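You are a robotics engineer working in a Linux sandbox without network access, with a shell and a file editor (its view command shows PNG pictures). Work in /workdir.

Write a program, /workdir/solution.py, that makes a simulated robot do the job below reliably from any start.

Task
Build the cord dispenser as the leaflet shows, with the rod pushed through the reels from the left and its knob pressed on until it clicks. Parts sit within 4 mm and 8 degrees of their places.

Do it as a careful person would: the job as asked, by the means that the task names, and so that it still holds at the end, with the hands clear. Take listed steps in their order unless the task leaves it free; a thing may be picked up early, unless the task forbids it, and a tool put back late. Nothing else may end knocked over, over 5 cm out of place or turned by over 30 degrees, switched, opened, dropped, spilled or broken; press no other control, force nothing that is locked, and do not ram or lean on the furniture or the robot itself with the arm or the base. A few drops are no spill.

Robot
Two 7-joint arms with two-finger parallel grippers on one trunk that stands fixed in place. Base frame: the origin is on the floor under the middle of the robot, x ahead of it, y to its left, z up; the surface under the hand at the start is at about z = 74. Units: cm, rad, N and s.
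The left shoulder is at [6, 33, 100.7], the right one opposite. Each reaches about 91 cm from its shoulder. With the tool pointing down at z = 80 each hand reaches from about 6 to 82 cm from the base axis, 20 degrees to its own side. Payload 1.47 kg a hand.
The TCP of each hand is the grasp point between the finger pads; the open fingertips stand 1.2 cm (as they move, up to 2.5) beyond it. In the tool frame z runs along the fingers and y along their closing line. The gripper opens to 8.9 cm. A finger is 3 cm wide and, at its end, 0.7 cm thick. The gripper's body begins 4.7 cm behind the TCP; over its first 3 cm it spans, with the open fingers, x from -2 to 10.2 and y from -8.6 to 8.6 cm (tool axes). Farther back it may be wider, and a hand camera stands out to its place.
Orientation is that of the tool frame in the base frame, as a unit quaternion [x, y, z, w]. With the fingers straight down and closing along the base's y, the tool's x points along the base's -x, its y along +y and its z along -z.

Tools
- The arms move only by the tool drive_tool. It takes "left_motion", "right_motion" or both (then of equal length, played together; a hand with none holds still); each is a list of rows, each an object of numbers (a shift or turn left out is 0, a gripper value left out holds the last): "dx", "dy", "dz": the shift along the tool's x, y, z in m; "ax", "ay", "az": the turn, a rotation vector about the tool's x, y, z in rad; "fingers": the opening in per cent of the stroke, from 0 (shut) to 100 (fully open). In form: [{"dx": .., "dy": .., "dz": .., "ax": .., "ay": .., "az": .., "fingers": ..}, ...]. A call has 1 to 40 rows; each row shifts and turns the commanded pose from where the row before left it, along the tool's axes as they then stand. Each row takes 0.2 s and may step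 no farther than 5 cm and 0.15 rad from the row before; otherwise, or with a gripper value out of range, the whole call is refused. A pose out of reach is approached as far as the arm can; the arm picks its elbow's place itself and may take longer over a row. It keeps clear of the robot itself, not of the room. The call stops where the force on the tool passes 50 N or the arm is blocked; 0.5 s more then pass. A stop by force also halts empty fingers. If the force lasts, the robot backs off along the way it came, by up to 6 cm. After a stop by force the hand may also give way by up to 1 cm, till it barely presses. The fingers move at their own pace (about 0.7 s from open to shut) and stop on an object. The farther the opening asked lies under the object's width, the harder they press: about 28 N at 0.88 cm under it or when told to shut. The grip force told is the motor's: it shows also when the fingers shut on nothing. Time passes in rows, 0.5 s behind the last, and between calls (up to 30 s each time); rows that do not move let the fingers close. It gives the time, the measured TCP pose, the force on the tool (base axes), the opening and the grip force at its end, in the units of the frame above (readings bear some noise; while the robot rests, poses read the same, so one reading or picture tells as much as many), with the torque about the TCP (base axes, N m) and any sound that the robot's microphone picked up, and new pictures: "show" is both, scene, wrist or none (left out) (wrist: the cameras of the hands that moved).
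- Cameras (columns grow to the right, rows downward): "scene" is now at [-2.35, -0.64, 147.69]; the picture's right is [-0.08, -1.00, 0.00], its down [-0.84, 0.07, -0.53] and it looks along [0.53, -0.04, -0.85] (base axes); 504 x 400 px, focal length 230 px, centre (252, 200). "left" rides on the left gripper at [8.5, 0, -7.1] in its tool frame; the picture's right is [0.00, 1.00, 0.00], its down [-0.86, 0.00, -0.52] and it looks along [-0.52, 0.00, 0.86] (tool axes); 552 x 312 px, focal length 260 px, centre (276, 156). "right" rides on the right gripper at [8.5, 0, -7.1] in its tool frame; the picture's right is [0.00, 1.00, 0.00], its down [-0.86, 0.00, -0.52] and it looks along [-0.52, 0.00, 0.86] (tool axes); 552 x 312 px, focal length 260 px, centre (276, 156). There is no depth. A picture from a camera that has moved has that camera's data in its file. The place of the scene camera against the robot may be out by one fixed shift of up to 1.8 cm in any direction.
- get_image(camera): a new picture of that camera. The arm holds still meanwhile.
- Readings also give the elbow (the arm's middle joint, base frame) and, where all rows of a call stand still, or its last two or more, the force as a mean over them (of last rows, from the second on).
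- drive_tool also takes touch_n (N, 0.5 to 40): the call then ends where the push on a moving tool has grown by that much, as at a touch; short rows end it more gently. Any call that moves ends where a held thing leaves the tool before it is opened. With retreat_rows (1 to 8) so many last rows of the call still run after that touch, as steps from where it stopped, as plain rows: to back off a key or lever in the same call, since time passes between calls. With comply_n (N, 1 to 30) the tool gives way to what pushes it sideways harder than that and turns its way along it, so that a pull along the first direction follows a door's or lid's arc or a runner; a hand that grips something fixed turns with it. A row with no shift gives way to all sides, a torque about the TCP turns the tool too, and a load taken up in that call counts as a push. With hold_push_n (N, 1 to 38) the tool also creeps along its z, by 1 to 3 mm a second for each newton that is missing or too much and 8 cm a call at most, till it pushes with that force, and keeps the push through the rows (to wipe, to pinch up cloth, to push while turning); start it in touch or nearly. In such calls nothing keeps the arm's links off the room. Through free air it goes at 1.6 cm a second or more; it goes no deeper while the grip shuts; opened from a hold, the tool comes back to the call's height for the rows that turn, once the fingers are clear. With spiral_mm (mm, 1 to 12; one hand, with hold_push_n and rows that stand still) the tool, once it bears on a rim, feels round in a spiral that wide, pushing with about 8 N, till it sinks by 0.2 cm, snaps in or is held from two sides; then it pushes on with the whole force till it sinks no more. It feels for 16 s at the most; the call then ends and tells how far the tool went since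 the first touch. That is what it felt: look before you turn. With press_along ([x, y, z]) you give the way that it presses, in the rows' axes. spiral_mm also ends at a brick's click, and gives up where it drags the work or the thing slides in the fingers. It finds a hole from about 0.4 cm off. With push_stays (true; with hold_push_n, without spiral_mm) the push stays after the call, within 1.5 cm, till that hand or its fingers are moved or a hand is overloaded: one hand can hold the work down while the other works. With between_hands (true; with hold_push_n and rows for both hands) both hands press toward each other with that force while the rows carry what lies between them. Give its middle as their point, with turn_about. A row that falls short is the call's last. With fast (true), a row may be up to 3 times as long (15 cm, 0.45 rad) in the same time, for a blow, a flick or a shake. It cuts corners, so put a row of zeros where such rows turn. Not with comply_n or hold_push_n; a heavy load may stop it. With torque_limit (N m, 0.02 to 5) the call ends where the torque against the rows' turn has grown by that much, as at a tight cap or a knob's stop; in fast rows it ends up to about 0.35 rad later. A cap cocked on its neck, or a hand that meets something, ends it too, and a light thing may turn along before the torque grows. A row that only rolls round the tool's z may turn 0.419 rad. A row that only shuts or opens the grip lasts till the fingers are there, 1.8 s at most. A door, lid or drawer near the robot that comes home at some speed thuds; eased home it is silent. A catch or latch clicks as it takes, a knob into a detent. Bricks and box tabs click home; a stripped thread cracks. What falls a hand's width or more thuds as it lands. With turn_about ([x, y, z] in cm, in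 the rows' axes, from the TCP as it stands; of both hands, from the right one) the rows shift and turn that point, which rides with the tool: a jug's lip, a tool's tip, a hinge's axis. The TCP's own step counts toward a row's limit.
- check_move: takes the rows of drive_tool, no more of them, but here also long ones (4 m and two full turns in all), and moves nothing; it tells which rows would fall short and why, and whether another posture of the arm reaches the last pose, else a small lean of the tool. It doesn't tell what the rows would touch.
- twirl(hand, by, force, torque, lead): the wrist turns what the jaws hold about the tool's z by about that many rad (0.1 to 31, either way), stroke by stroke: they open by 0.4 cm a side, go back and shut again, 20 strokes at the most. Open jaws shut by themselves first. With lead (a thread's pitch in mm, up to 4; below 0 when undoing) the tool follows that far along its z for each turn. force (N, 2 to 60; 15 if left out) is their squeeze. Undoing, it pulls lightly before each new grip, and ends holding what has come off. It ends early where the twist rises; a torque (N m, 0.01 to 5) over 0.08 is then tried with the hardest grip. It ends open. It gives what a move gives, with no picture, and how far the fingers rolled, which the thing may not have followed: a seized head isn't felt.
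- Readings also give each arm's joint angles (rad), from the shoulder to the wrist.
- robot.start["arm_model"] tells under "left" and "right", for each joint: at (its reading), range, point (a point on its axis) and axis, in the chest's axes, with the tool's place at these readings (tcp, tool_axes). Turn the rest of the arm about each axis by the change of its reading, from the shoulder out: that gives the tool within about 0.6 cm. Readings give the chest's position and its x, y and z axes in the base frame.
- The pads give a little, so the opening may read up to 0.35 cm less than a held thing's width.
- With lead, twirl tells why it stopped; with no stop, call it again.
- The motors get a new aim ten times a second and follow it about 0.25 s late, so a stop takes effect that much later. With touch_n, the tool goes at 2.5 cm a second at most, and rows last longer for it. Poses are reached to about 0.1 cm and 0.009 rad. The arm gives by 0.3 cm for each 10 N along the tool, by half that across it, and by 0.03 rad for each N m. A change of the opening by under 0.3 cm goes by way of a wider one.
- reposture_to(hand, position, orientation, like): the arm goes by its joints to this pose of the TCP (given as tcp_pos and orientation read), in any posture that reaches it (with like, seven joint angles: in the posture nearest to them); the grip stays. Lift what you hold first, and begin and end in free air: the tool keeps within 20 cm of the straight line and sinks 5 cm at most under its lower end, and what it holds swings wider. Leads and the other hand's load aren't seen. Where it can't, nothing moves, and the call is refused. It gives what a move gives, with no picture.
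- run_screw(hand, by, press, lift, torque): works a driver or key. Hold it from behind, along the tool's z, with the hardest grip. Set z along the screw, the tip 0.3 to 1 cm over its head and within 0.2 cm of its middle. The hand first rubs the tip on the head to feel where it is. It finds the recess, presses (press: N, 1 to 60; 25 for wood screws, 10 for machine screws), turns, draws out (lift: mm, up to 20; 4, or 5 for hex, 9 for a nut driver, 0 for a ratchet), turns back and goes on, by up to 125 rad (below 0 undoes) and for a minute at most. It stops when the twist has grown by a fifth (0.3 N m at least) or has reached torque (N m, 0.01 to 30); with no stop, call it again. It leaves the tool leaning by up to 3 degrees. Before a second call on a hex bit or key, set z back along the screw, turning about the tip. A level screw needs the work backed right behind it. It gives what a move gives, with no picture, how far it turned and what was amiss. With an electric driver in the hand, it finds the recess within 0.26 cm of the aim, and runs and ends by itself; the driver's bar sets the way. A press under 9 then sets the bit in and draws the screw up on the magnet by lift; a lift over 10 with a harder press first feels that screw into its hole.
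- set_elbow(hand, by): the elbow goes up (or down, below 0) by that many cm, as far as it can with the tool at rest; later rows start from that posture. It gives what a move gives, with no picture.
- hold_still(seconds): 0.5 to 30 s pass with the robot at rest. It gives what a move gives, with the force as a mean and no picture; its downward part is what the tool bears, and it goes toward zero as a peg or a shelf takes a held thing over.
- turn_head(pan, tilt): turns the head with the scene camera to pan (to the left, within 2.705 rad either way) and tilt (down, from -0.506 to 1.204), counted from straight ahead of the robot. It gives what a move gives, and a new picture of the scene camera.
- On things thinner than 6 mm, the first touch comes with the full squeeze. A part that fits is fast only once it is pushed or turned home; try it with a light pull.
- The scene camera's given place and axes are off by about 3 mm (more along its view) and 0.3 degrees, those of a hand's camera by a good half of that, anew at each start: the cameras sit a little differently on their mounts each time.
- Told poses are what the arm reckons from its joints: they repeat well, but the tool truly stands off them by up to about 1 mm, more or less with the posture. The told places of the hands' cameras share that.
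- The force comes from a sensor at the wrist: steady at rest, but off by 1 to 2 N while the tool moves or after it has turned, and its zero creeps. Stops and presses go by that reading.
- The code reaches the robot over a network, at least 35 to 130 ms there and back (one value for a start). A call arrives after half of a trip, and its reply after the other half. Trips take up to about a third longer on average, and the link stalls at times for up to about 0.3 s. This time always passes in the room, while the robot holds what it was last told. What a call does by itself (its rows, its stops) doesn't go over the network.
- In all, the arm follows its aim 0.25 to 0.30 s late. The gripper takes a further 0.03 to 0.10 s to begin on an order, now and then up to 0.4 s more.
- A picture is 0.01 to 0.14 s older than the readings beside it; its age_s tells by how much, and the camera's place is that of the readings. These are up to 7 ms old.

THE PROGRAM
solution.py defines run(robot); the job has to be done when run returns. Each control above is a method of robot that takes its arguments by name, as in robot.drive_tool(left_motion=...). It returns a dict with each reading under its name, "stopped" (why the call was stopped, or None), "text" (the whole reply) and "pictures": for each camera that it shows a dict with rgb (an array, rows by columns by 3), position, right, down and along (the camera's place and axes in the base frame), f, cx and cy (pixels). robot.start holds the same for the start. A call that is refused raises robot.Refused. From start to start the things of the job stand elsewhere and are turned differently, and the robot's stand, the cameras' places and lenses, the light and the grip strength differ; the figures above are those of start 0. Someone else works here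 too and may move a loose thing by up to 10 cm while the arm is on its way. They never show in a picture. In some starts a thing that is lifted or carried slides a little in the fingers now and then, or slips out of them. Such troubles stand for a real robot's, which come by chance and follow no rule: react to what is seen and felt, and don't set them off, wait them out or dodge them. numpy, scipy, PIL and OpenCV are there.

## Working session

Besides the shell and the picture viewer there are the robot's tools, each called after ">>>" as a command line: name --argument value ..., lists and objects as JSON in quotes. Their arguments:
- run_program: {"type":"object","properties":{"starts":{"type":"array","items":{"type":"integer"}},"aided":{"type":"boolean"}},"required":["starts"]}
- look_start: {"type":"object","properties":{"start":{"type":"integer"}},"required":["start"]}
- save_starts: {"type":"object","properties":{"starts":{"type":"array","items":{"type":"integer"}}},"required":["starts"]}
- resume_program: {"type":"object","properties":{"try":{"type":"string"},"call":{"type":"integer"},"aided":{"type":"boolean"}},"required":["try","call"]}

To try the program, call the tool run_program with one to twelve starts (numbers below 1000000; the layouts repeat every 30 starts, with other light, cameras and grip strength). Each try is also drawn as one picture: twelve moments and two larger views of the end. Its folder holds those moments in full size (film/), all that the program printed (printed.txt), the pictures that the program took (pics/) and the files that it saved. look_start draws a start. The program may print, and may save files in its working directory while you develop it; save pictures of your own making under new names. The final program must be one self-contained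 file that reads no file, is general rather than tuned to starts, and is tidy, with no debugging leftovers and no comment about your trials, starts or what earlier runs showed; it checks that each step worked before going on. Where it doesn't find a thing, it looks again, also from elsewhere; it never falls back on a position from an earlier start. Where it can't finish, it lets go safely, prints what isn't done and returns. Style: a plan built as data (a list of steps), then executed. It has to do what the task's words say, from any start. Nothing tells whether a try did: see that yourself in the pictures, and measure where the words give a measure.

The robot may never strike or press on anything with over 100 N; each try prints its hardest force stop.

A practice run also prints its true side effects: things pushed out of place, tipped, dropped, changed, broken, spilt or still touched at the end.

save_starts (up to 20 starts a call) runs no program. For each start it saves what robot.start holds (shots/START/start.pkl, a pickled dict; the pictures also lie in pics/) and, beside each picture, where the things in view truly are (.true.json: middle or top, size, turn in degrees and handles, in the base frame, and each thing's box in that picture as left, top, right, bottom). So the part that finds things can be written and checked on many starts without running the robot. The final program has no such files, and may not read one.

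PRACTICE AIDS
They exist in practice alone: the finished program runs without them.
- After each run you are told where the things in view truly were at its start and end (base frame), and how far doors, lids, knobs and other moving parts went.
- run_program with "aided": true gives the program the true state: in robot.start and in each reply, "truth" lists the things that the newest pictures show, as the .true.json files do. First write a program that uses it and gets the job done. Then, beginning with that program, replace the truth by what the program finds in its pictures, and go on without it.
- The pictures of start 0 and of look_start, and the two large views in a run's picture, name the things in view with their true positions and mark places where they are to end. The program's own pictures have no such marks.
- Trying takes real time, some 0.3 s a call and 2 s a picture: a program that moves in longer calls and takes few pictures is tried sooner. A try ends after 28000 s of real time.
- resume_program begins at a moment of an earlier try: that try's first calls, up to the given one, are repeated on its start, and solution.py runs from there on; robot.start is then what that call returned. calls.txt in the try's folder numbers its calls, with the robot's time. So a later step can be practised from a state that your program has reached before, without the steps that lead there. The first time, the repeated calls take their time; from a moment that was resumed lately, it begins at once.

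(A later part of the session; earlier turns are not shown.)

>>> run_program --starts '[72,73,74,76,77,78,79,80,81,82,83,84]' --aided true

```text
start 72: the program ran to its end; ended at 874 s after 455 calls; force stops 0; side effects: none; picture: runs/035_start72/film.png
truly, at the start (base frame, cm): dispenser base middle [37.6, 1.7, 77.1], turned 93.0 degrees; divider middle [35.7, 23.7, 76.6], turned -91.0 degrees; divider middle [35.6, 16.7, 76.6], turned -91.0 degrees; red cord reel middle [35.2, -28.8, 75.5], turned -165.0 degrees; yellow cord reel middle [50.5, -22.1, 75.5], turned -34.0 degrees; blue cord reel middle [39.0, -13.8, 75.5], turned 135.0 degrees; reel rod middle [41.7, 21.3, 76.7], turned -1.0 degrees; cord comb middle [27.0, -16.0, 75.5], turned -64.0 degrees; rod knob middle [42.3, -27.0, 75.1], turned 161.0 degrees; parts rest middle [37.9, 20.2, 75.4], turned -91.0 degrees; yellow sample case middle [40.0, -42.5, 74.8], turned -6.0 degrees; leaflet middle [69.5, -2.0, 87.3], turned -84.0 degrees; green sample case middle [52.0, -49.5, 74.8], turned 5.0 degrees
truly, at the end (base frame, cm): dispenser base middle [45.0, -0.1, 77.1], turned -102.0 degrees; divider middle [46.6, 1.7, 77.4], turned -102.0 degrees; divider middle [45.7, -2.4, 77.4], turned -102.0 degrees; red cord reel middle [47.0, 3.6, 78.7], turned 168.0 degrees; yellow cord reel middle [46.1, -0.5, 78.7], turned 168.0 degrees; blue cord reel middle [45.2, -4.7, 78.7], turned -12.0 degrees; reel rod middle [46.3, 0.0, 78.9], turned -12.0 degrees; cord comb middle [40.9, 0.9, 77.1], turned -102.0 degrees; rod knob middle [44.5, -8.3, 78.9], turned 168.0 degrees; parts rest middle [37.9, 20.2, 75.4], turned -91.0 degrees; yellow sample case middle [40.0, -42.5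, 74.8], turned -6.0 degrees; brown mailer left inner wall middle [38.7, -53.6, 74.1], turned to 0.0 degrees (shut 90.0, open 0.0); brown mailer left wall top middle [38.7, -57.0, 74.1], turned to 0.0 degrees (shut 90.0, open 0.0); leaflet middle [69.5, -2.0, 87.3], turned -84.0 degrees; brown mailer left outer wall middle [38.7, -60.5, 74.1], turned to -0.0 degrees (shut 90.0, open 0.0); brown mailer left front ear middle [30.3, -61.6, 74.1], turned to -0.0 degrees (shut 90.0, open 0.0)
truly, parts that move: brown mailer left inner wall turns from 90 (shut) to 0 (open) degrees: 0 at the start, 0 to 0 on the way, 0 at the end; brown mailer left wall top turns from 90 (shut) to 0 (open) degrees: 0 at the start, 0 to 0 on the way, 0 at the end; brown mailer left outer wall turns from 90 (shut) to 0 (open) degrees: -0 at the start, -0 to -0 on the way, -0 at the end; brown mailer left back ear turns from 90 (shut) to 0 (open) degrees: 0 at the start, 0 to 0 on the way, 0 at the end; brown mailer left lid wing turns from 90 (shut) to 0 (open) degrees: 0 at the start, 0 to 0 on the way, 0 at the end; brown mailer left front ear turns from 90 (shut) to 0 (open) degrees: -0 at the start, -0 to -0 on the way, -0 at the end
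Trouble on the way to 'red reel in the left bay': the left hand does not see the red reel.
Trouble on the way to 'yellow reel in the middle bay': the left hand does not see the yellow reel.
Trouble on the way to 'yellow reel in the middle bay': the left hand does not see the yellow reel.
Trouble on the way to 'yellow reel in the middle bay': the left hand does not see the yellow reel.
Trouble on the way to 'blue reel in the right bay': the left hand does not see the blue reel.
calls 455 views 137 real 1009 cpu 127

start 73: the program ran to its end; ended at 555 s after 302 calls; force stops 0; side effects: none; picture: runs/035_start73/film.png
truly, at the start (base frame, cm): dispenser base middle [59.9, -2.9, 77.1], turned -79.0 degrees; divider middle [40.5, 27.8, 76.6], turned -85.0 degrees; divider middle [41.1, 20.8, 76.6], turned -85.0 degrees; red cord reel middle [51.0, -33.6, 75.5], turned -66.0 degrees; yellow cord reel middle [60.0, -18.0, 75.5], turned -136.0 degrees; blue cord reel middle [39.6, -11.9, 75.5], turned -54.0 degrees; reel rod middle [46.7, 25.9, 76.7], turned 5.0 degrees; cord comb middle [49.1, 7.6, 75.5], turned 83.0 degrees; rod knob middle [68.5, -26.0, 75.1], turned -87.0 degrees; parts rest middle [43.0, 24.5, 75.4], turned -85.0 degrees; yellow sample case middle [50.0, -42.5, 74.8], turned -6.0 degrees
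truly, at the end (base frame, cm): dispenser base middle [61.7, 3.5, 77.1], turned -92.0 degrees; divider middle [62.9, 5.6, 77.4], turned -92.0 degrees; divider middle [62.7, 1.3, 77.4], turned -92.0 degrees; red cord reel middle [62.9, 7.5, 78.7], turned 178.0 degrees; yellow cord reel middle [62.8, 3.3, 78.7], turned 178.0 degrees; blue cord reel middle [62.7, -0.8, 78.7], turned -2.0 degrees; reel rod middle [62.8, 3.8, 78.9], turned -2.0 degrees; cord comb middle [57.4, 3.7, 77.1], turned 88.0 degrees; rod knob middle [62.6, -4.7, 78.9], turned 178.0 degrees; parts rest middle [43.0, 24.5, 75.4], turned -85.0 degrees; yellow sample case middle [50.0, -42.5, 74.8], turned -6.0 degrees; brown mailer left inner wall middle [48.7, -53.6, 74.1], turned to 0.0 degrees (shut 90.0, open 0.0); brown mailer left front ear middle [40.3, -61.6, 74.1], turned to -0.0 degrees (shut 90.0, open 0.0); brown mailer left outer wall middle [48.7, -60.5, 74.1], turned to -0.0 degrees (shut 90.0, open 0.0); brown mailer left back ear middle [57.1, -61.6, 74.1], turned to 0.0 degrees (shut 90.0, open 0.0)
truly, parts that move: brown mailer left inner wall turns from 90 (shut) to 0 (open) degrees: 0 at the start, 0 to 0 on the way, 0 at the end; brown mailer left front ear turns from 90 (shut) to 0 (open) degrees: -0 at the start, -0 to -0 on the way, -0 at the end; brown mailer left outer wall turns from 90 (shut) to 0 (open) degrees: -0 at the start, -0 to -0 on the way, -0 at the end; brown mailer left back ear turns from 90 (shut) to 0 (open) degrees: 0 at the start, 0 to 0 on the way, 0 at the end; brown mailer left wall top turns from 90 (shut) to 0 (open) degrees: 0 at the start, 0 to 0 on the way, 0 at the end; brown mailer left lid wing turns from 90 (shut) to 0 (open) degrees: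 0 at the start, 0 to 0 on the way, 0 at the end
calls 302 views 90 real 741 cpu 47

start 74: the program ran to its end; ended at 705 s after 380 calls; force stops 0; side effects: none; picture: runs/035_start74/film.png
truly, at the start (base frame, cm): dispenser base middle [40.7, 3.7, 77.1], turned -88.0 degrees; divider middle [47.7, 30.2, 76.6], turned -92.0 degrees; divider middle [47.5, 23.2, 76.6], turned -92.0 degrees; red cord reel middle [26.5, -27.7, 75.5], turned -24.0 degrees; yellow cord reel middle [41.0, -19.2, 75.5], turned 154.0 degrees; blue cord reel middle [29.2, -17.5, 75.5], turned -64.0 degrees; reel rod middle [53.6, 27.7, 76.7], turned -2.0 degrees; cord comb middle [28.4, 9.1, 75.5], turned -60.0 degrees; rod knob middle [39.2, -27.8, 75.1], turned 68.0 degrees; leaflet middle [71.0, -3.3, 87.3], turned -82.0 degrees; parts rest middle [49.9, 26.7, 75.4], turned -92.0 degrees; yellow sample case middle [40.0, -42.5, 74.8], turned -6.0 degrees
truly, at the end (base frame, cm): dispenser base middle [40.2, 4.0, 77.1], turned -91.0 degrees; divider middle [41.4, 6.1, 77.4], turned -91.0 degrees; divider middle [41.3, 1.8, 77.4], turned -91.0 degrees; red cord reel middle [41.3, 8.0, 78.7], turned 179.0 degrees; yellow cord reel middle [41.3, 3.7, 78.7], turned 179.0 degrees; blue cord reel middle [41.2, -0.5, 78.7], turned 179.0 degrees; reel rod middle [41.3, 4.3, 78.9], turned -1.0 degrees; cord comb middle [35.9, 4.1, 77.1], turned 89.0 degrees; rod knob middle [41.2, -4.2, 78.9], turned 179.0 degrees; parts rest middle [49.9, 26.7, 75.4], turned -92.0 degrees; yellow sample case middle [40.0, -42.5, 74.8], turned -6.0 degrees; brown mailer left inner wall middle [38.7, -53.6, 74.1], turned to 0.0 degrees (shut 90.0, open 0.0); green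 sample case middle [52.0, -49.5, 74.8], turned 5.0 degrees; brown mailer left wall top middle [38.7, -57.0, 74.1], turned to 0.0 degrees (shut 90.0, open 0.0); brown mailer left outer wall middle [38.7, -60.5, 74.1], turned to -0.0 degrees (shut 90.0, open 0.0); leaflet middle [71.0, -3.3, 87.3], turned -82.0 degrees
truly, parts that move: brown mailer left inner wall turns from 90 (shut) to 0 (open) degrees: 0 at the start, 0 to 0 on the way, 0 at the end; brown mailer left wall top turns from 90 (shut) to 0 (open) degrees: 0 at the start, 0 to 0 on the way, 0 at the end; brown mailer left outer wall turns from 90 (shut) to 0 (open) degrees: -0 at the start, -0 to -0 on the way, -0 at the end; brown mailer left front ear turns from 90 (shut) to 0 (open) degrees: -0 at the start, -0 to -0 on the way, -0 at the end; brown mailer left back ear turns from 90 (shut) to 0 (open) degrees: 0 at the start, 0 to 0 on the way, 0 at the end; brown mailer front wall turns from 90 (shut) to 0 (open) degrees: 0 at the start, 0 to 0 on the way, 0 at the end
Trouble on the way to 'second divider in its slot': the second divider is not between the fingers.
Trouble on the way to 'second divider in its slot': a part slipped out of the fingers.
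Trouble on the way to 'second divider in its slot': the second divider is not between the fingers.
Trouble on the way to 'second divider in its slot': the left hand did not get through (stopped in row 2 (left hand): the arm was blocked (forearm on something outside); the commanded pose is now the measured one).
Trouble on the way to 'blue reel in the right bay': the blue reel does not go down.
calls 380 views 114 real 885 cpu 77

start 76: the program ran to its end; ended at 639 s after 349 calls; force stops 0; side effects: none; picture: runs/035_start76/film.png
truly, at the start (base frame, cm): dispenser base middle [46.4, -3.3, 77.1], turned 101.0 degrees; divider middle [39.7, 29.1, 76.6], turned -76.0 degrees; divider middle [41.5, 22.3, 76.6], turned -76.0 degrees; red cord reel middle [41.2, -23.6, 75.5], turned -73.0 degrees; yellow cord reel middle [49.7, -17.6, 75.5], turned -85.0 degrees; blue cord reel middle [39.7, -32.6, 75.5], turned 132.0 degrees; reel rod middle [46.1, 28.3, 76.7], turned 14.0 degrees; cord comb middle [30.1, -3.3, 75.5], turned -39.0 degrees; rod knob middle [47.8, -25.3, 75.1], turned 104.0 degrees; leaflet middle [65.1, -10.1, 87.3], turned -89.0 degrees; parts rest middle [42.8, 26.2, 75.4], turned -76.0 degrees; yellow sample case middle [40.0, -42.5, 74.8], turned -6.0 degrees
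truly, at the end (base frame, cm): dispenser base middle [44.2, 4.4, 77.1], turned -91.0 degrees; divider middle [45.4, 6.5, 77.4], turned -91.0 degrees; divider middle [45.3, 2.2, 77.4], turned -91.0 degrees; red cord reel middle [45.4, 8.4, 78.7], turned 179.0 degrees; yellow cord reel middle [45.3, 4.2, 78.7], turned -1.0 degrees; blue cord reel middle [45.2, 0.1, 78.7], turned 179.0 degrees; reel rod middle [45.4, 4.7, 78.9], turned -1.0 degrees; cord comb middle [40.0, 4.5, 77.1], turned 89.0 degrees; rod knob middle [45.2, -3.8, 78.9], turned -1.0 degrees; parts rest middle [42.8, 26.2, 75.4], turned -76.0 degrees; yellow sample case middle [40.0, -42.5, 74.8], turned -6.0 degrees; brown mailer left inner wall middle [38.7, -53.6, 74.1], turned to 0.0 degrees (shut 90.0, open 0.0); brown mailer left wall top middle [38.7, -57.0, 74.1], turned to 0.0 degrees (shut 90.0, open 0.0); leaflet middle [65.1, -10.1, 87.3], turned -89.0 degrees; brown mailer left outer wall middle [38.7, -60.5, 74.1], turned to -0.0 degrees (shut 90.0, open 0.0); brown mailer left front ear middle [30.3, -61.6, 74.1], turned to -0.0 degrees (shut 90.0, open 0.0)
truly, parts that move: brown mailer left inner wall turns from 90 (shut) to 0 (open) degrees: 0 at the start, 0 to 0 on the way, 0 at the end; brown mailer left wall top turns from 90 (shut) to 0 (open) degrees: 0 at the start, 0 to 0 on the way, 0 at the end; brown mailer left outer wall turns from 90 (shut) to 0 (open) degrees: -0 at the start, -0 to -0 on the way, -0 at the end; brown mailer left front ear turns from 90 (shut) to 0 (open) degrees: -0 at the start, -0 to -0 on the way, -0 at the end; brown mailer left back ear turns from 90 (shut) to 0 (open) degrees: 0 at the start, 0 to 0 on the way, 0 at the end
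Trouble on the way to 'comb on its pins': a part slipped out of the fingers.
calls 349 views 108 real 833 cpu 76

start 77: the program ran to its end; ended at 493 s after 297 calls; force stops 0; side effects: none; picture: runs/035_start77/film.png
truly, at the start (base frame, cm): dispenser base middle [48.1, 9.6, 77.1], turned -18.0 degrees; divider middle [36.9, 30.9, 76.6], turned -80.0 degrees; divider middle [38.1, 24.0, 76.6], turned -80.0 degrees; red cord reel middle [44.0, -24.3, 75.5], turned -128.0 degrees; yellow cord reel middle [52.0, -4.1, 75.5], turned -49.0 degrees; blue cord reel middle [36.7, -7.7, 75.5], turned -15.0 degrees; reel rod middle [43.2, 29.6, 76.7], turned 10.0 degrees; cord comb middle [32.1, 4.5, 75.5], turned 57.0 degrees; rod knob middle [51.4, -27.3, 75.1], turned 81.0 degrees; parts rest middle [39.7, 27.8, 75.4], turned -80.0 degrees; leaflet middle [74.6, -0.7, 87.3], turned -92.0 degrees; yellow sample case middle [45.0, -37.5, 74.8], turned -6.0 degrees; green sample case middle [57.0, -44.5, 74.8], turned 5.0 degrees
truly, at the end (base frame, cm): dispenser base middle [54.0, 11.3, 77.1], turned -101.0 degrees; divider middle [55.6, 13.1, 77.4], turned -101.0 degrees; divider middle [54.8, 8.9, 77.4], turned -101.0 degrees; red cord reel middle [55.9, 15.0, 78.7], turned 169.0 degrees; yellow cord reel middle [55.1, 10.8, 78.7], turned -11.0 degrees; blue cord reel middle [54.3, 6.7, 78.7], turned -11.0 degrees; reel rod middle [55.2, 11.3, 78.9], turned -11.0 degrees; cord comb middle [49.8, 12.1, 77.1], turned 79.0 degrees; rod knob middle [53.6, 3.0, 78.9], turned -11.0 degrees; parts rest middle [39.7, 27.8, 75.4], turned -80.0 degrees; yellow sample case middle [45.0, -37.5, 74.8], turned -6.0 degrees; brown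 mailer left inner wall middle [43.7, -48.6, 74.1], turned to 0.0 degrees (shut 90.0, open 0.0); brown mailer left wall top middle [43.7, -52.0, 74.1], turned to 0.0 degrees (shut 90.0, open 0.0); green sample case middle [57.0, -44.5, 74.8], turned 5.0 degrees; brown mailer left outer wall middle [43.7, -55.5, 74.1], turned to -0.0 degrees (shut 90.0, open 0.0); brown mailer left front ear middle [35.2, -56.6, 74.1], turned to -0.0 degrees (shut 90.0, open 0.0)
truly, parts that move: brown mailer left inner wall turns from 90 (shut) to 0 (open) degrees: 0 at the start, 0 to 0 on the way, 0 at the end; brown mailer left wall top turns from 90 (shut) to 0 (open) degrees: 0 at the start, 0 to 0 on the way, 0 at the end; brown mailer left outer wall turns from 90 (shut) to 0 (open) degrees: -0 at the start, -0 to -0 on the way, -0 at the end; brown mailer left back ear turns from 90 (shut) to 0 (open) degrees: 0 at the start, 0 to 0 on the way, 0 at the end; brown mailer left front ear turns from 90 (shut) to 0 (open) degrees: -0 at the start, -0 to -0 on the way, -0 at the end
calls 297 views 93 real 651 cpu 41

start 78: the program ran to its end; ended at 466 s after 283 calls; force stops 0; side effects: none; picture: runs/035_start78/film.png
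truly, at the start (base frame, cm): dispenser base middle [52.5, 6.1, 77.1], turned -103.0 degrees; divider middle [34.3, 31.6, 76.6], turned -69.0 degrees; divider middle [36.7, 25.0, 76.6], turned -69.0 degrees; red cord reel middle [35.1, -18.8, 75.5], turned -2.0 degrees; yellow cord reel middle [52.6, -15.1, 75.5], turned 127.0 degrees; blue cord reel middle [35.6, -5.9, 75.5], turned 10.0 degrees; reel rod middle [40.7, 31.5, 76.7], turned 21.0 degrees; cord comb middle [35.3, 5.8, 75.5], turned 35.0 degrees; rod knob middle [42.1, -15.4, 75.1], turned 61.0 degrees; parts rest middle [37.6, 29.1, 75.4], turned -69.0 degrees; yellow sample case middle [45.0, -37.5, 74.8], turned -6.0 degrees
truly, at the end (base frame, cm): dispenser base middle [52.5, 5.8, 77.1], turned -103.0 degrees; divider middle [54.1, 7.6, 77.4], turned -103.0 degrees; divider middle [53.1, 3.5, 77.4], turned -103.0 degrees; red cord reel middle [54.5, 9.5, 78.7], turned -13.0 degrees; yellow cord reel middle [53.5, 5.3, 78.7], turned 167.0 degrees; blue cord reel middle [52.5, 1.2, 78.7], turned -13.0 degrees; reel rod middle [53.7, 5.9, 78.9], turned -13.0 degrees; cord comb middle [48.4, 6.8, 77.1], turned 76.0 degrees; rod knob middle [51.7, -2.4, 78.9], turned -13.0 degrees; parts rest middle [37.5, 29.1, 75.4], turned -69.0 degrees; yellow sample case middle [45.0, -37.5, 74.8], turned -6.0 degrees; brown mailer left inner wall middle [43.7, -48.6, 74.1], turned to 0.0 degrees (shut 90.0, open 0.0); brown mailer left wall top middle [43.7, -52.0, 74.1], turned to 0.0 degrees (shut 90.0, open 0.0); green sample case middle [57.0, -44.5, 74.8], turned 5.0 degrees; brown mailer left outer wall middle [43.7, -55.5, 74.1], turned to -0.0 degrees (shut 90.0, open 0.0); brown mailer left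 front ear middle [35.2, -56.6, 74.1], turned to -0.0 degrees (shut 90.0, open 0.0)
truly, parts that move: brown mailer left inner wall turns from 90 (shut) to 0 (open) degrees: 0 at the start, 0 to 0 on the way, 0 at the end; brown mailer left wall top turns from 90 (shut) to 0 (open) degrees: 0 at the start, 0 to 0 on the way, 0 at the end; brown mailer left outer wall turns from 90 (shut) to 0 (open) degrees: -0 at the start, -0 to -0 on the way, -0 at the end; brown mailer left lid wing turns from 90 (shut) to 0 (open) degrees: 0 at the start, 0 to 0 on the way, 0 at the end; brown mailer left back ear turns from 90 (shut) to 0 (open) degrees: 0 at the start, 0 to 0 on the way, 0 at the end; brown mailer left front ear turns from 90 (shut) to 0 (open) degrees: -0 at the start, -0 to -0 on the way, -0 at the end
calls 283 views 89 real 603 cpu 45

start 79: the program ran to its end; ended at 548 s after 303 calls; force stops 0; side effects: none; picture: runs/035_start79/film.png
truly, at the start (base frame, cm): dispenser base middle [44.6, -8.1, 77.1], turned -166.0 degrees; divider middle [47.4, 24.6, 76.6], turned -121.0 degrees; divider middle [43.7, 18.7, 76.6], turned -121.0 degrees; red cord reel middle [33.9, -33.5, 75.5], turned -65.0 degrees; yellow cord reel middle [45.6, -26.0, 75.5], turned 49.0 degrees; blue cord reel middle [25.9, -10.1, 75.5], turned 82.0 degrees; reel rod middle [51.2, 19.5, 76.7], turned -31.0 degrees; cord comb middle [33.4, 4.9, 75.5], turned -16.0 degrees; rod knob middle [54.1, -24.5, 75.1], turned -128.0 degrees; parts rest middle [47.5, 20.5, 75.4], turned -121.0 degrees; leaflet middle [69.8, -11.0, 87.3], turned -92.0 degrees; yellow sample case middle [40.0, -42.5, 74.8], turned -6.0 degrees; green sample case middle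 [52.0, -49.5, 74.8], turned 5.0 degrees; brown mailer left inner wall middle [38.7, -53.6, 74.1], turned to 0.0 degrees (shut 90.0, open 0.0)
truly, at the end (base frame, cm): dispenser base middle [44.9, -10.0, 77.1], turned -92.0 degrees; divider middle [46.2, -7.9, 77.4], turned -92.0 degrees; divider middle [46.0, -12.2, 77.4], turned -92.0 degrees; red cord reel middle [46.2, -6.0, 78.7], turned -2.0 degrees; yellow cord reel middle [46.1, -10.3, 78.7], turned 178.0 degrees; blue cord reel middle [45.9, -14.4, 78.7], turned -2.0 degrees; reel rod middle [46.1, -9.7, 78.9], turned -2.0 degrees; cord comb middle [40.7, -9.9, 77.1], turned 88.0 degrees; rod knob middle [45.8, -18.2, 78.9], turned -2.0 degrees; parts rest middle [47.5, 20.5, 75.4], turned -121.0 degrees; yellow sample case middle [40.0, -42.5, 74.8], turned -6.0 degrees; brown mailer left inner wall middle [38.7, -53.6, 74.1], turned to 0.0 degrees (shut 90.0, open 0.0); green sample case middle [52.0, -49.5, 74.8], turned 5.0 degrees; brown mailer left outer wall middle [38.7, -60.5, 74.1], turned to -0.0 degrees (shut 90.0, open 0.0); brown mailer left front ear middle [30.3, -61.6, 74.1], turned to -0.0 degrees (shut 90.0, open 0.0); brown mailer left back ear middle [47.1, -61.6, 74.1], turned to 0.0 degrees (shut 90.0, open 0.0)
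truly, parts that move: brown mailer left inner wall turns from 90 (shut) to 0 (open) degrees: 0 at the start, 0 to 0 on the way, 0 at the end; brown mailer left outer wall turns from 90 (shut) to 0 (open) degrees: -0 at the start, -0 to -0 on the way, -0 at the end; brown mailer left front ear turns from 90 (shut) to 0 (open) degrees: -0 at the start, -0 to -0 on the way, -0 at the end; brown mailer left back ear turns from 90 (shut) to 0 (open) degrees: 0 at the start, 0 to 0 on the way, 0 at the end; brown mailer front wall turns from 90 (shut) to 0 (open) degrees: 0 at the start, 0 to 0 on the way, 0 at the end; brown mailer left lid wing turns from 90 (shut) to 0 (open) degrees: 0 at the start, 0 to 0 on the way, 0 at the end; brown mailer left wall top turns from 90 (shut) to 0 (open) degrees: 0 at the start, 0 to 0 on the way, 0 at the end
calls 303 views 89 real 726 cpu 51

start 80: the program ran to its end; ended at 534 s after 306 calls; force stops 0; side effects: none; picture: runs/035_start80/film.png
truly, at the start (base frame, cm): dispenser base middle [52.7, 6.5, 77.1], turned 82.0 degrees; divider middle [39.6, 39.0, 76.6], turned -87.0 degrees; divider middle [40.0, 32.0, 76.6], turned -87.0 degrees; red cord reel middle [35.7, -17.9, 75.5], turned 104.0 degrees; yellow cord reel middle [57.0, -9.4, 75.5], turned -90.0 degrees; blue cord reel middle [34.7, -8.0, 75.5], turned 177.0 degrees; reel rod middle [45.7, 36.9, 76.7], turned 3.0 degrees; cord comb middle [38.7, 17.5, 75.5], turned -72.0 degrees; rod knob middle [46.2, -12.9, 75.1], turned 122.0 degrees; parts rest middle [42.0, 35.6, 75.4], turned -87.0 degrees; leaflet middle [74.3, -2.2, 87.3], turned -87.0 degrees; yellow sample case middle [45.0, -32.5, 74.8], turned -6.0 degrees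; green sample case middle [57.0, -39.5, 74.8], turned 5.0 degrees; brown mailer left inner wall middle [43.7, -43.6, 74.1], turned to 0.0 degrees (shut 90.0, open 0.0)
truly, at the end (base frame, cm): dispenser base middle [52.7, 6.4, 77.1], turned -91.0 degrees; divider middle [53.9, 8.4, 77.4], turned -91.0 degrees; divider middle [53.8, 4.2, 77.4], turned -91.0 degrees; red cord reel middle [53.9, 10.3, 78.7], turned -1.0 degrees; yellow cord reel middle [53.9, 6.1, 78.7], turned 179.0 degrees; blue cord reel middle [53.8, 1.9, 78.7], turned 179.0 degrees; reel rod middle [53.9, 6.6, 78.9], turned -1.0 degrees; cord comb middle [48.5, 6.4, 77.1], turned -91.0 degrees; rod knob middle [53.7, -1.9, 78.9], turned -1.0 degrees; yellow sample case middle [45.0, -32.5, 74.8], turned -6.0 degrees; parts rest middle [41.9, 35.6, 75.4], turned -87.0 degrees; brown mailer left inner wall middle [43.7, -43.6, 74.1], turned to 0.0 degrees (shut 90.0, open 0.0); brown mailer left wall top middle [43.7, -47.0, 74.1], turned to 0.0 degrees (shut 90.0, open 0.0); brown mailer left front ear middle [35.3, -51.6, 74.1], turned to -0.0 degrees (shut 90.0, open 0.0); brown mailer left outer wall middle [43.7, -50.5, 74.1], turned to -0.0 degrees (shut 90.0, open 0.0); green sample case middle [57.0, -39.5, 74.8], turned 5.0 degrees
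truly, parts that move: brown mailer left inner wall turns from 90 (shut) to 0 (open) degrees: 0 at the start, 0 to 0 on the way, 0 at the end; brown mailer left wall top turns from 90 (shut) to 0 (open) degrees: 0 at the start, 0 to 0 on the way, 0 at the end; brown mailer left outer wall turns from 90 (shut) to 0 (open) degrees: -0 at the start, -0 to -0 on the way, -0 at the end; brown mailer left back ear turns from 90 (shut) to 0 (open) degrees: 0 at the start, 0 to 0 on the way, 0 at the end; brown mailer left front ear turns from 90 (shut) to 0 (open) degrees: -0 at the start, -0 to -0 on the way, -0 at the end
calls 306 views 93 real 702 cpu 52

start 81: the program ran to its end; ended at 487 s after 288 calls; force stops 0; side effects: none; picture: runs/035_start81/film.png
truly, at the start (base frame, cm): dispenser base middle [58.5, 3.2, 77.1], turned -102.0 degrees; divider middle [54.7, 29.4, 76.6], turned -106.0 degrees; divider middle [52.7, 22.6, 76.6], turned -106.0 degrees; red cord reel middle [55.1, -34.6, 75.5], turned -106.0 degrees; yellow cord reel middle [71.6, -13.8, 75.5], turned 114.0 degrees; blue cord reel middle [62.1, -13.6, 75.5], turned -57.0 degrees; reel rod middle [59.7, 25.4, 76.7], turned -16.0 degrees; cord comb middle [53.2, -17.8, 75.5], turned 78.0 degrees; rod knob middle [54.7, -28.0, 75.1], turned 88.0 degrees; parts rest middle [55.8, 25.4, 75.4], turned -106.0 degrees
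truly, at the end (base frame, cm): dispenser base middle [58.0, 2.5, 77.1], turned -105.0 degrees; divider middle [59.6, 4.3, 77.4], turned -105.0 degrees; divider middle [58.5, 0.2, 77.4], turned -104.0 degrees; red cord reel middle [60.1, 6.1, 78.7], turned -15.0 degrees; yellow cord reel middle [59.0, 2.1, 78.7], turned -15.0 degrees; blue cord reel middle [58.0, -1.9, 78.7], turned -15.0 degrees; reel rod middle [59.2, 2.6, 78.9], turned -15.0 degrees; cord comb middle [53.8, 3.5, 77.1], turned 75.0 degrees; rod knob middle [57.0, -5.7, 78.9], turned -15.0 degrees; parts rest middle [55.8, 25.3, 75.4], turned -106.0 degrees; yellow sample case middle [60.0, -42.5, 74.8], turned -6.0 degrees; brown mailer left inner wall middle [58.7, -53.6, 74.1], turned to 0.0 degrees (shut 90.0, open 0.0); brown mailer left front ear middle [50.3, -61.6, 74.1], turned to -0.0 degrees (shut 90.0, open 0.0); brown mailer left outer wall middle [58.7, -60.5, 74.1], turned to -0.0 degrees (shut 90.0, open 0.0)
truly, parts that move: brown mailer left inner wall turns from 90 (shut) to 0 (open) degrees: 0 at the start, 0 to 0 on the way, 0 at the end; brown mailer left wall top turns from 90 (shut) to 0 (open) degrees: 0 at the start, 0 to 0 on the way, 0 at the end; brown mailer left outer wall turns from 90 (shut) to 0 (open) degrees: -0 at the start, -0 to -0 on the way, -0 at the end; brown mailer left front ear turns from 90 (shut) to 0 (open) degrees: -0 at the start, -0 to -0 on the way, -0 at the end; brown mailer left back ear turns from 90 (shut) to 0 (open) degrees: 0 at the start, 0 to 0 on the way, 0 at the end
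calls 288 views 90 real 689 cpu 53

start 82: the program ran to its end; ended at 501 s after 289 calls; force stops 0; side effects: none; picture: runs/035_start82/film.png
truly, at the start (base frame, cm): dispenser base middle [46.9, 3.9, 77.1], turned -94.0 degrees; divider middle [49.2, 26.6, 76.6], turned -88.0 degrees; divider middle [49.4, 19.6, 76.6], turned -88.0 degrees; red cord reel middle [39.0, -27.6, 75.5], turned -111.0 degrees; yellow cord reel middle [65.2, -17.5, 75.5], turned -78.0 degrees; blue cord reel middle [33.5, -4.4, 75.5], turned -100.0 degrees; reel rod middle [55.3, 24.4, 76.7], turned 2.0 degrees; cord comb middle [36.0, 26.7, 75.5], turned -155.0 degrees; rod knob middle [57.0, -33.3, 75.1], turned 48.0 degrees; parts rest middle [51.6, 23.1, 75.4], turned -88.0 degrees; leaflet middle [72.9, 11.6, 87.3], turned -103.0 degrees; yellow sample case middle [45.0, -42.5, 74.8], turned -6.0 degrees
truly, at the end (base frame, cm): dispenser base middle [46.9, 3.5, 77.1], turned -93.0 degrees; divider middle [48.3, 5.5, 77.4], turned -94.0 degrees; divider middle [48.0, 1.2, 77.4], turned -94.0 degrees; red cord reel middle [48.3, 7.4, 78.7], turned 177.0 degrees; yellow cord reel middle [48.1, 3.2, 78.7], turned -3.0 degrees; blue cord reel middle [47.8, -1.0, 78.7], turned 177.0 degrees; reel rod middle [48.1, 3.7, 78.9], turned -3.0 degrees; cord comb middle [42.7, 3.7, 77.1], turned -93.0 degrees; rod knob middle [47.6, -4.7, 78.9], turned 177.0 degrees; parts rest middle [51.5, 23.1, 75.4], turned -88.0 degrees; yellow sample case middle [45.0, -42.5, 74.8], turned -6.0 degrees; leaflet middle [72.9, 11.6, 87.3], turned -103.0 degrees; brown mailer left inner wall middle [43.7, -53.6, 74.1], turned to 0.0 degrees (shut 90.0, open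 0.0); brown mailer left wall top middle [43.7, -57.0, 74.1], turned to 0.0 degrees (shut 90.0, open 0.0); brown mailer left outer wall middle [43.7, -60.5, 74.1], turned to -0.0 degrees (shut 90.0, open 0.0); brown mailer left front ear middle [35.3, -61.6, 74.1], turned to -0.0 degrees (shut 90.0, open 0.0)
truly, parts that move: brown mailer left inner wall turns from 90 (shut) to 0 (open) degrees: 0 at the start, 0 to 0 on the way, 0 at the end; brown mailer left wall top turns from 90 (shut) to 0 (open) degrees: 0 at the start, 0 to 0 on the way, 0 at the end; brown mailer left outer wall turns from 90 (shut) to 0 (open) degrees: -0 at the start, -0 to -0 on the way, -0 at the end; brown mailer left front ear turns from 90 (shut) to 0 (open) degrees: -0 at the start, -0 to -0 on the way, -0 at the end; brown mailer left lid wing turns from 90 (shut) to 0 (open) degrees: 0 at the start, 0 to 0 on the way, 0 at the end; brown mailer left back ear turns from 90 (shut) to 0 (open) degrees: 0 at the start, 0 to 0 on the way, 0 at the end
calls 289 views 92 real 666 cpu 60

start 83: the program ran to its end; ended at 652 s after 365 calls; force stops 0; side effects: none; picture: runs/035_start83/film.png
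truly, at the start (base frame, cm): dispenser base middle [48.5, 2.2, 77.1], turned 23.0 degrees; divider middle [44.7, 27.9, 76.6], turned -85.0 degrees; divider middle [45.4, 20.9, 76.6], turned -85.0 degrees; red cord reel middle [48.0, -33.4, 75.5], turned -65.0 degrees; yellow cord reel middle [63.0, -25.1, 75.5], turned 176.0 degrees; blue cord reel middle [52.1, -16.8, 75.5], turned -103.0 degrees; reel rod middle [50.9, 26.1, 76.7], turned 5.0 degrees; cord comb middle [34.4, -8.7, 75.5], turned -78.0 degrees; rod knob middle [59.3, -36.2, 75.1], turned -117.0 degrees; parts rest middle [47.3, 24.6, 75.4], turned -85.0 degrees; yellow sample case middle [50.0, -42.5, 74.8], turned -6.0 degrees; leaflet middle [70.9, 1.8, 87.3], turned -89.0 degrees
truly, at the end (base frame, cm): dispenser base middle [48.5, -1.8, 77.1], turned -90.0 degrees; divider middle [49.6, 0.3, 77.4], turned -90.0 degrees; divider middle [49.7, -4.0, 77.4], turned -90.0 degrees; red cord reel middle [49.6, 2.2, 78.7], turned -180.0 degrees; yellow cord reel middle [49.6, -2.1, 78.7], turned -180.0 degrees; blue cord reel middle [49.6, -6.3, 78.7], turned -180.0 degrees; reel rod middle [49.7, -1.5, 78.9], turned 0.0 degrees; cord comb middle [44.2, -1.8, 77.1], turned -90.0 degrees; rod knob middle [49.7, -10.0, 78.9], turned -180.0 degrees; parts rest middle [47.2, 24.6, 75.4], turned -85.0 degrees; yellow sample case middle [50.0, -42.5, 74.8], turned -6.0 degrees; brown mailer left inner wall middle [48.7, -53.6, 74.1], turned to 0.0 degrees (shut 90.0, open 0.0); leaflet middle [70.9, 1.8, 87.3], turned -89.0 degrees; brown mailer left wall top middle [48.7, -57.0, 74.1], turned to 0.0 degrees (shut 90.0, open 0.0); brown mailer left front ear middle [40.3, -61.6, 74.1], turned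 to -0.0 degrees (shut 90.0, open 0.0); green sample case middle [62.0, -49.5, 74.8], turned 5.0 degrees
truly, parts that move: brown mailer left inner wall turns from 90 (shut) to 0 (open) degrees: 0 at the start, 0 to 0 on the way, 0 at the end; brown mailer left wall top turns from 90 (shut) to 0 (open) degrees: 0 at the start, 0 to 0 on the way, 0 at the end; brown mailer left outer wall turns from 90 (shut) to 0 (open) degrees: -0 at the start, -0 to -0 on the way, -0 at the end; brown mailer left front ear turns from 90 (shut) to 0 (open) degrees: -0 at the start, -0 to -0 on the way, -0 at the end; brown mailer left back ear turns from 90 (shut) to 0 (open) degrees: 0 at the start, 0 to 0 on the way, 0 at the end; brown mailer left lid wing turns from 90 (shut) to 0 (open) degrees: 0 at the start, 0 to 0 on the way, 0 at the end
Trouble on the way to 'base standing with its pins toward the robot': the base is not where it was.
Trouble on the way to 'second divider in its slot': a part slipped out of the fingers.
Trouble on the way to 'knob on the rod': a part slipped out of the fingers.
calls 365 views 110 real 799 cpu 78

start 84: the program ran to its end; ended at 506 s after 291 calls; force stops 0; side effects: none; picture: runs/035_start84/film.png
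truly, at the start (base frame, cm): dispenser base middle [50.1, 8.8, 77.1], turned -83.0 degrees; divider middle [54.5, 35.2, 76.6], turned -61.0 degrees; divider middle [57.8, 29.0, 76.6], turned -61.0 degrees; red cord reel middle [42.9, -16.2, 75.5], turned 5.0 degrees; yellow cord reel middle [58.0, -15.4, 75.5], turned 70.0 degrees; blue cord reel middle [41.4, -6.1, 75.5], turned -76.0 degrees; reel rod middle [60.9, 35.9, 76.7], turned 28.0 degrees; cord comb middle [38.0, 22.1, 75.5], turned 103.0 degrees; rod knob middle [43.8, -25.2, 75.1], turned 110.0 degrees; parts rest middle [58.1, 33.2, 75.4], turned -61.0 degrees; yellow sample case middle [50.0, -32.5, 74.8], turned -6.0 degrees; brown mailer left inner wall middle [48.7, -43.6, 74.1], turned to 0.0 degrees (shut 90.0, open 0.0); green sample case middle [62.0, -39.5, 74.8], turned 5.0 degrees; brown mailer left wall top middle [48.7, -47.0, 74.1], turned to 0.0 degrees (shut 90.0, open 0.0); brown mailer left outer wall middle [48.7, -50.5, 74.1], turned to -0.0 degrees (shut 90.0, open 0.0); leaflet middle [83.5, 10.4, 87.3], turned -78.0 degrees
truly, at the end (base frame, cm): dispenser base middle [50.0, 9.8, 77.1], turned -86.0 degrees; divider middle [51.1, 12.0, 77.4], turned -86.0 degrees; divider middle [51.3, 7.7, 77.4], turned -86.0 degrees; red cord reel middle [50.9, 13.9, 78.7], turned 4.0 degrees; yellow cord reel middle [51.2, 9.6, 78.7], turned 4.0 degrees; blue cord reel middle [51.4, 5.4, 78.7], turned -176.0 degrees; reel rod middle [51.2, 10.2, 78.9], turned 4.0 degrees; cord comb middle [45.8, 9.5, 77.1], turned 94.0 degrees; rod knob middle [51.7, 1.7, 78.9], turned -176.0 degrees; yellow sample case middle [50.0, -32.5, 74.8], turned -6.0 degrees; parts rest middle [58.1,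 33.2, 75.4], turned -61.0 degrees; brown mailer left inner wall middle [48.7, -43.6, 74.1], turned to 0.0 degrees (shut 90.0, open 0.0); brown mailer left front ear middle [40.3, -51.6, 74.1], turned to -0.0 degrees (shut 90.0, open 0.0); brown mailer left outer wall middle [48.7, -50.5, 74.1], turned to -0.0 degrees (shut 90.0, open 0.0); green sample case middle [62.0, -39.5, 74.8], turned 5.0 degrees; brown mailer front wall middle [40.2, -63.5, 74.1], turned to 0.0 degrees (shut 90.0, open 0.0)
truly, parts that move: brown mailer left inner wall turns from 90 (shut) to 0 (open) degrees: 0 at the start, 0 to 0 on the way, 0 at the end; brown mailer left wall top turns from 90 (shut) to 0 (open) degrees: 0 at the start, 0 to 0 on the way, 0 at the end; brown mailer left outer wall turns from 90 (shut) to 0 (open) degrees: -0 at the start, -0 to -0 on the way, -0 at the end; brown mailer left back ear turns from 90 (shut) to 0 (open) degrees: 0 at the start, 0 to 0 on the way, 0 at the end; brown mailer left front ear turns from 90 (shut) to 0 (open) degrees: -0 at the start, -0 to -0 on the way, -0 at the end; brown mailer front wall turns from 90 (shut) to 0 (open) degrees: 0 at the start, 0 to 0 on the way, 0 at the end
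calls 291 views 88 real 668 cpu 49
```

```bash
cd /workdir; ls runs | tail -30; cat dev/show.sh; grep -n blocked runs/035_start74/dev.log
```

```text
032_start37
032_start39
032_start43
032_start63
032_start64
033_start63
034_start29
034_start3
034_start37
034_start39
034_start43
034_start65
034_start66
034_start67
034_start68
034_start69
034_start70
034_start71
035_start72
035_start73
035_start74
035_start76
035_start77
035_start78
035_start79
035_start80
035_start81
035_start82
035_start83
035_start84
#!/bin/bash
# show.sh RUN [from-regex] [lines]: the dev log without routine lines
f=$(ls -d /workdir/runs/$1*|head -1)/dev.log
sed -n "/${2:-===}/,\$p" $f | grep -v "^  view\|^> \(fetch\|choose\|watch\|let_go\|line_up\|check_seated\)\|case\|fit rest\|fit base" | sed 's/ q3=.* q7=[-0-9.]*//; s/drive //; s/  */ /g; s/\[ /[/g; s/ \]/]/g' | awk '/^#/ && !/touch|STOP|heard|hold_|repos/ {next} {print}' | cut -c1-${W:-190} | head -${3:-60}
215:#118 t248.1 drive l n2 {} p[29.72  1.3  89.18] F[-0.8  0.4 -0.6] o5.91 g0.2 q3=-0.80 q7=-0.91 STOP row 2 (left hand): the arm was blocked (forearm on something outside); the comm  
216:!!! the left hand did not get through (stopped in row 2 (left hand): the arm was blocked (forearm on something outside); the commanded pose is now the measured one)
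221:#119 t249.8 drive l n19 {} p[30.31  1.79 89.14] F[-0.6  0.7 -0.5] o8.88 g0.0 q3=-0.81 q7=-0.83 STOP row 3 (left hand): the arm was blocked (forearm on something outside); the comm  
```

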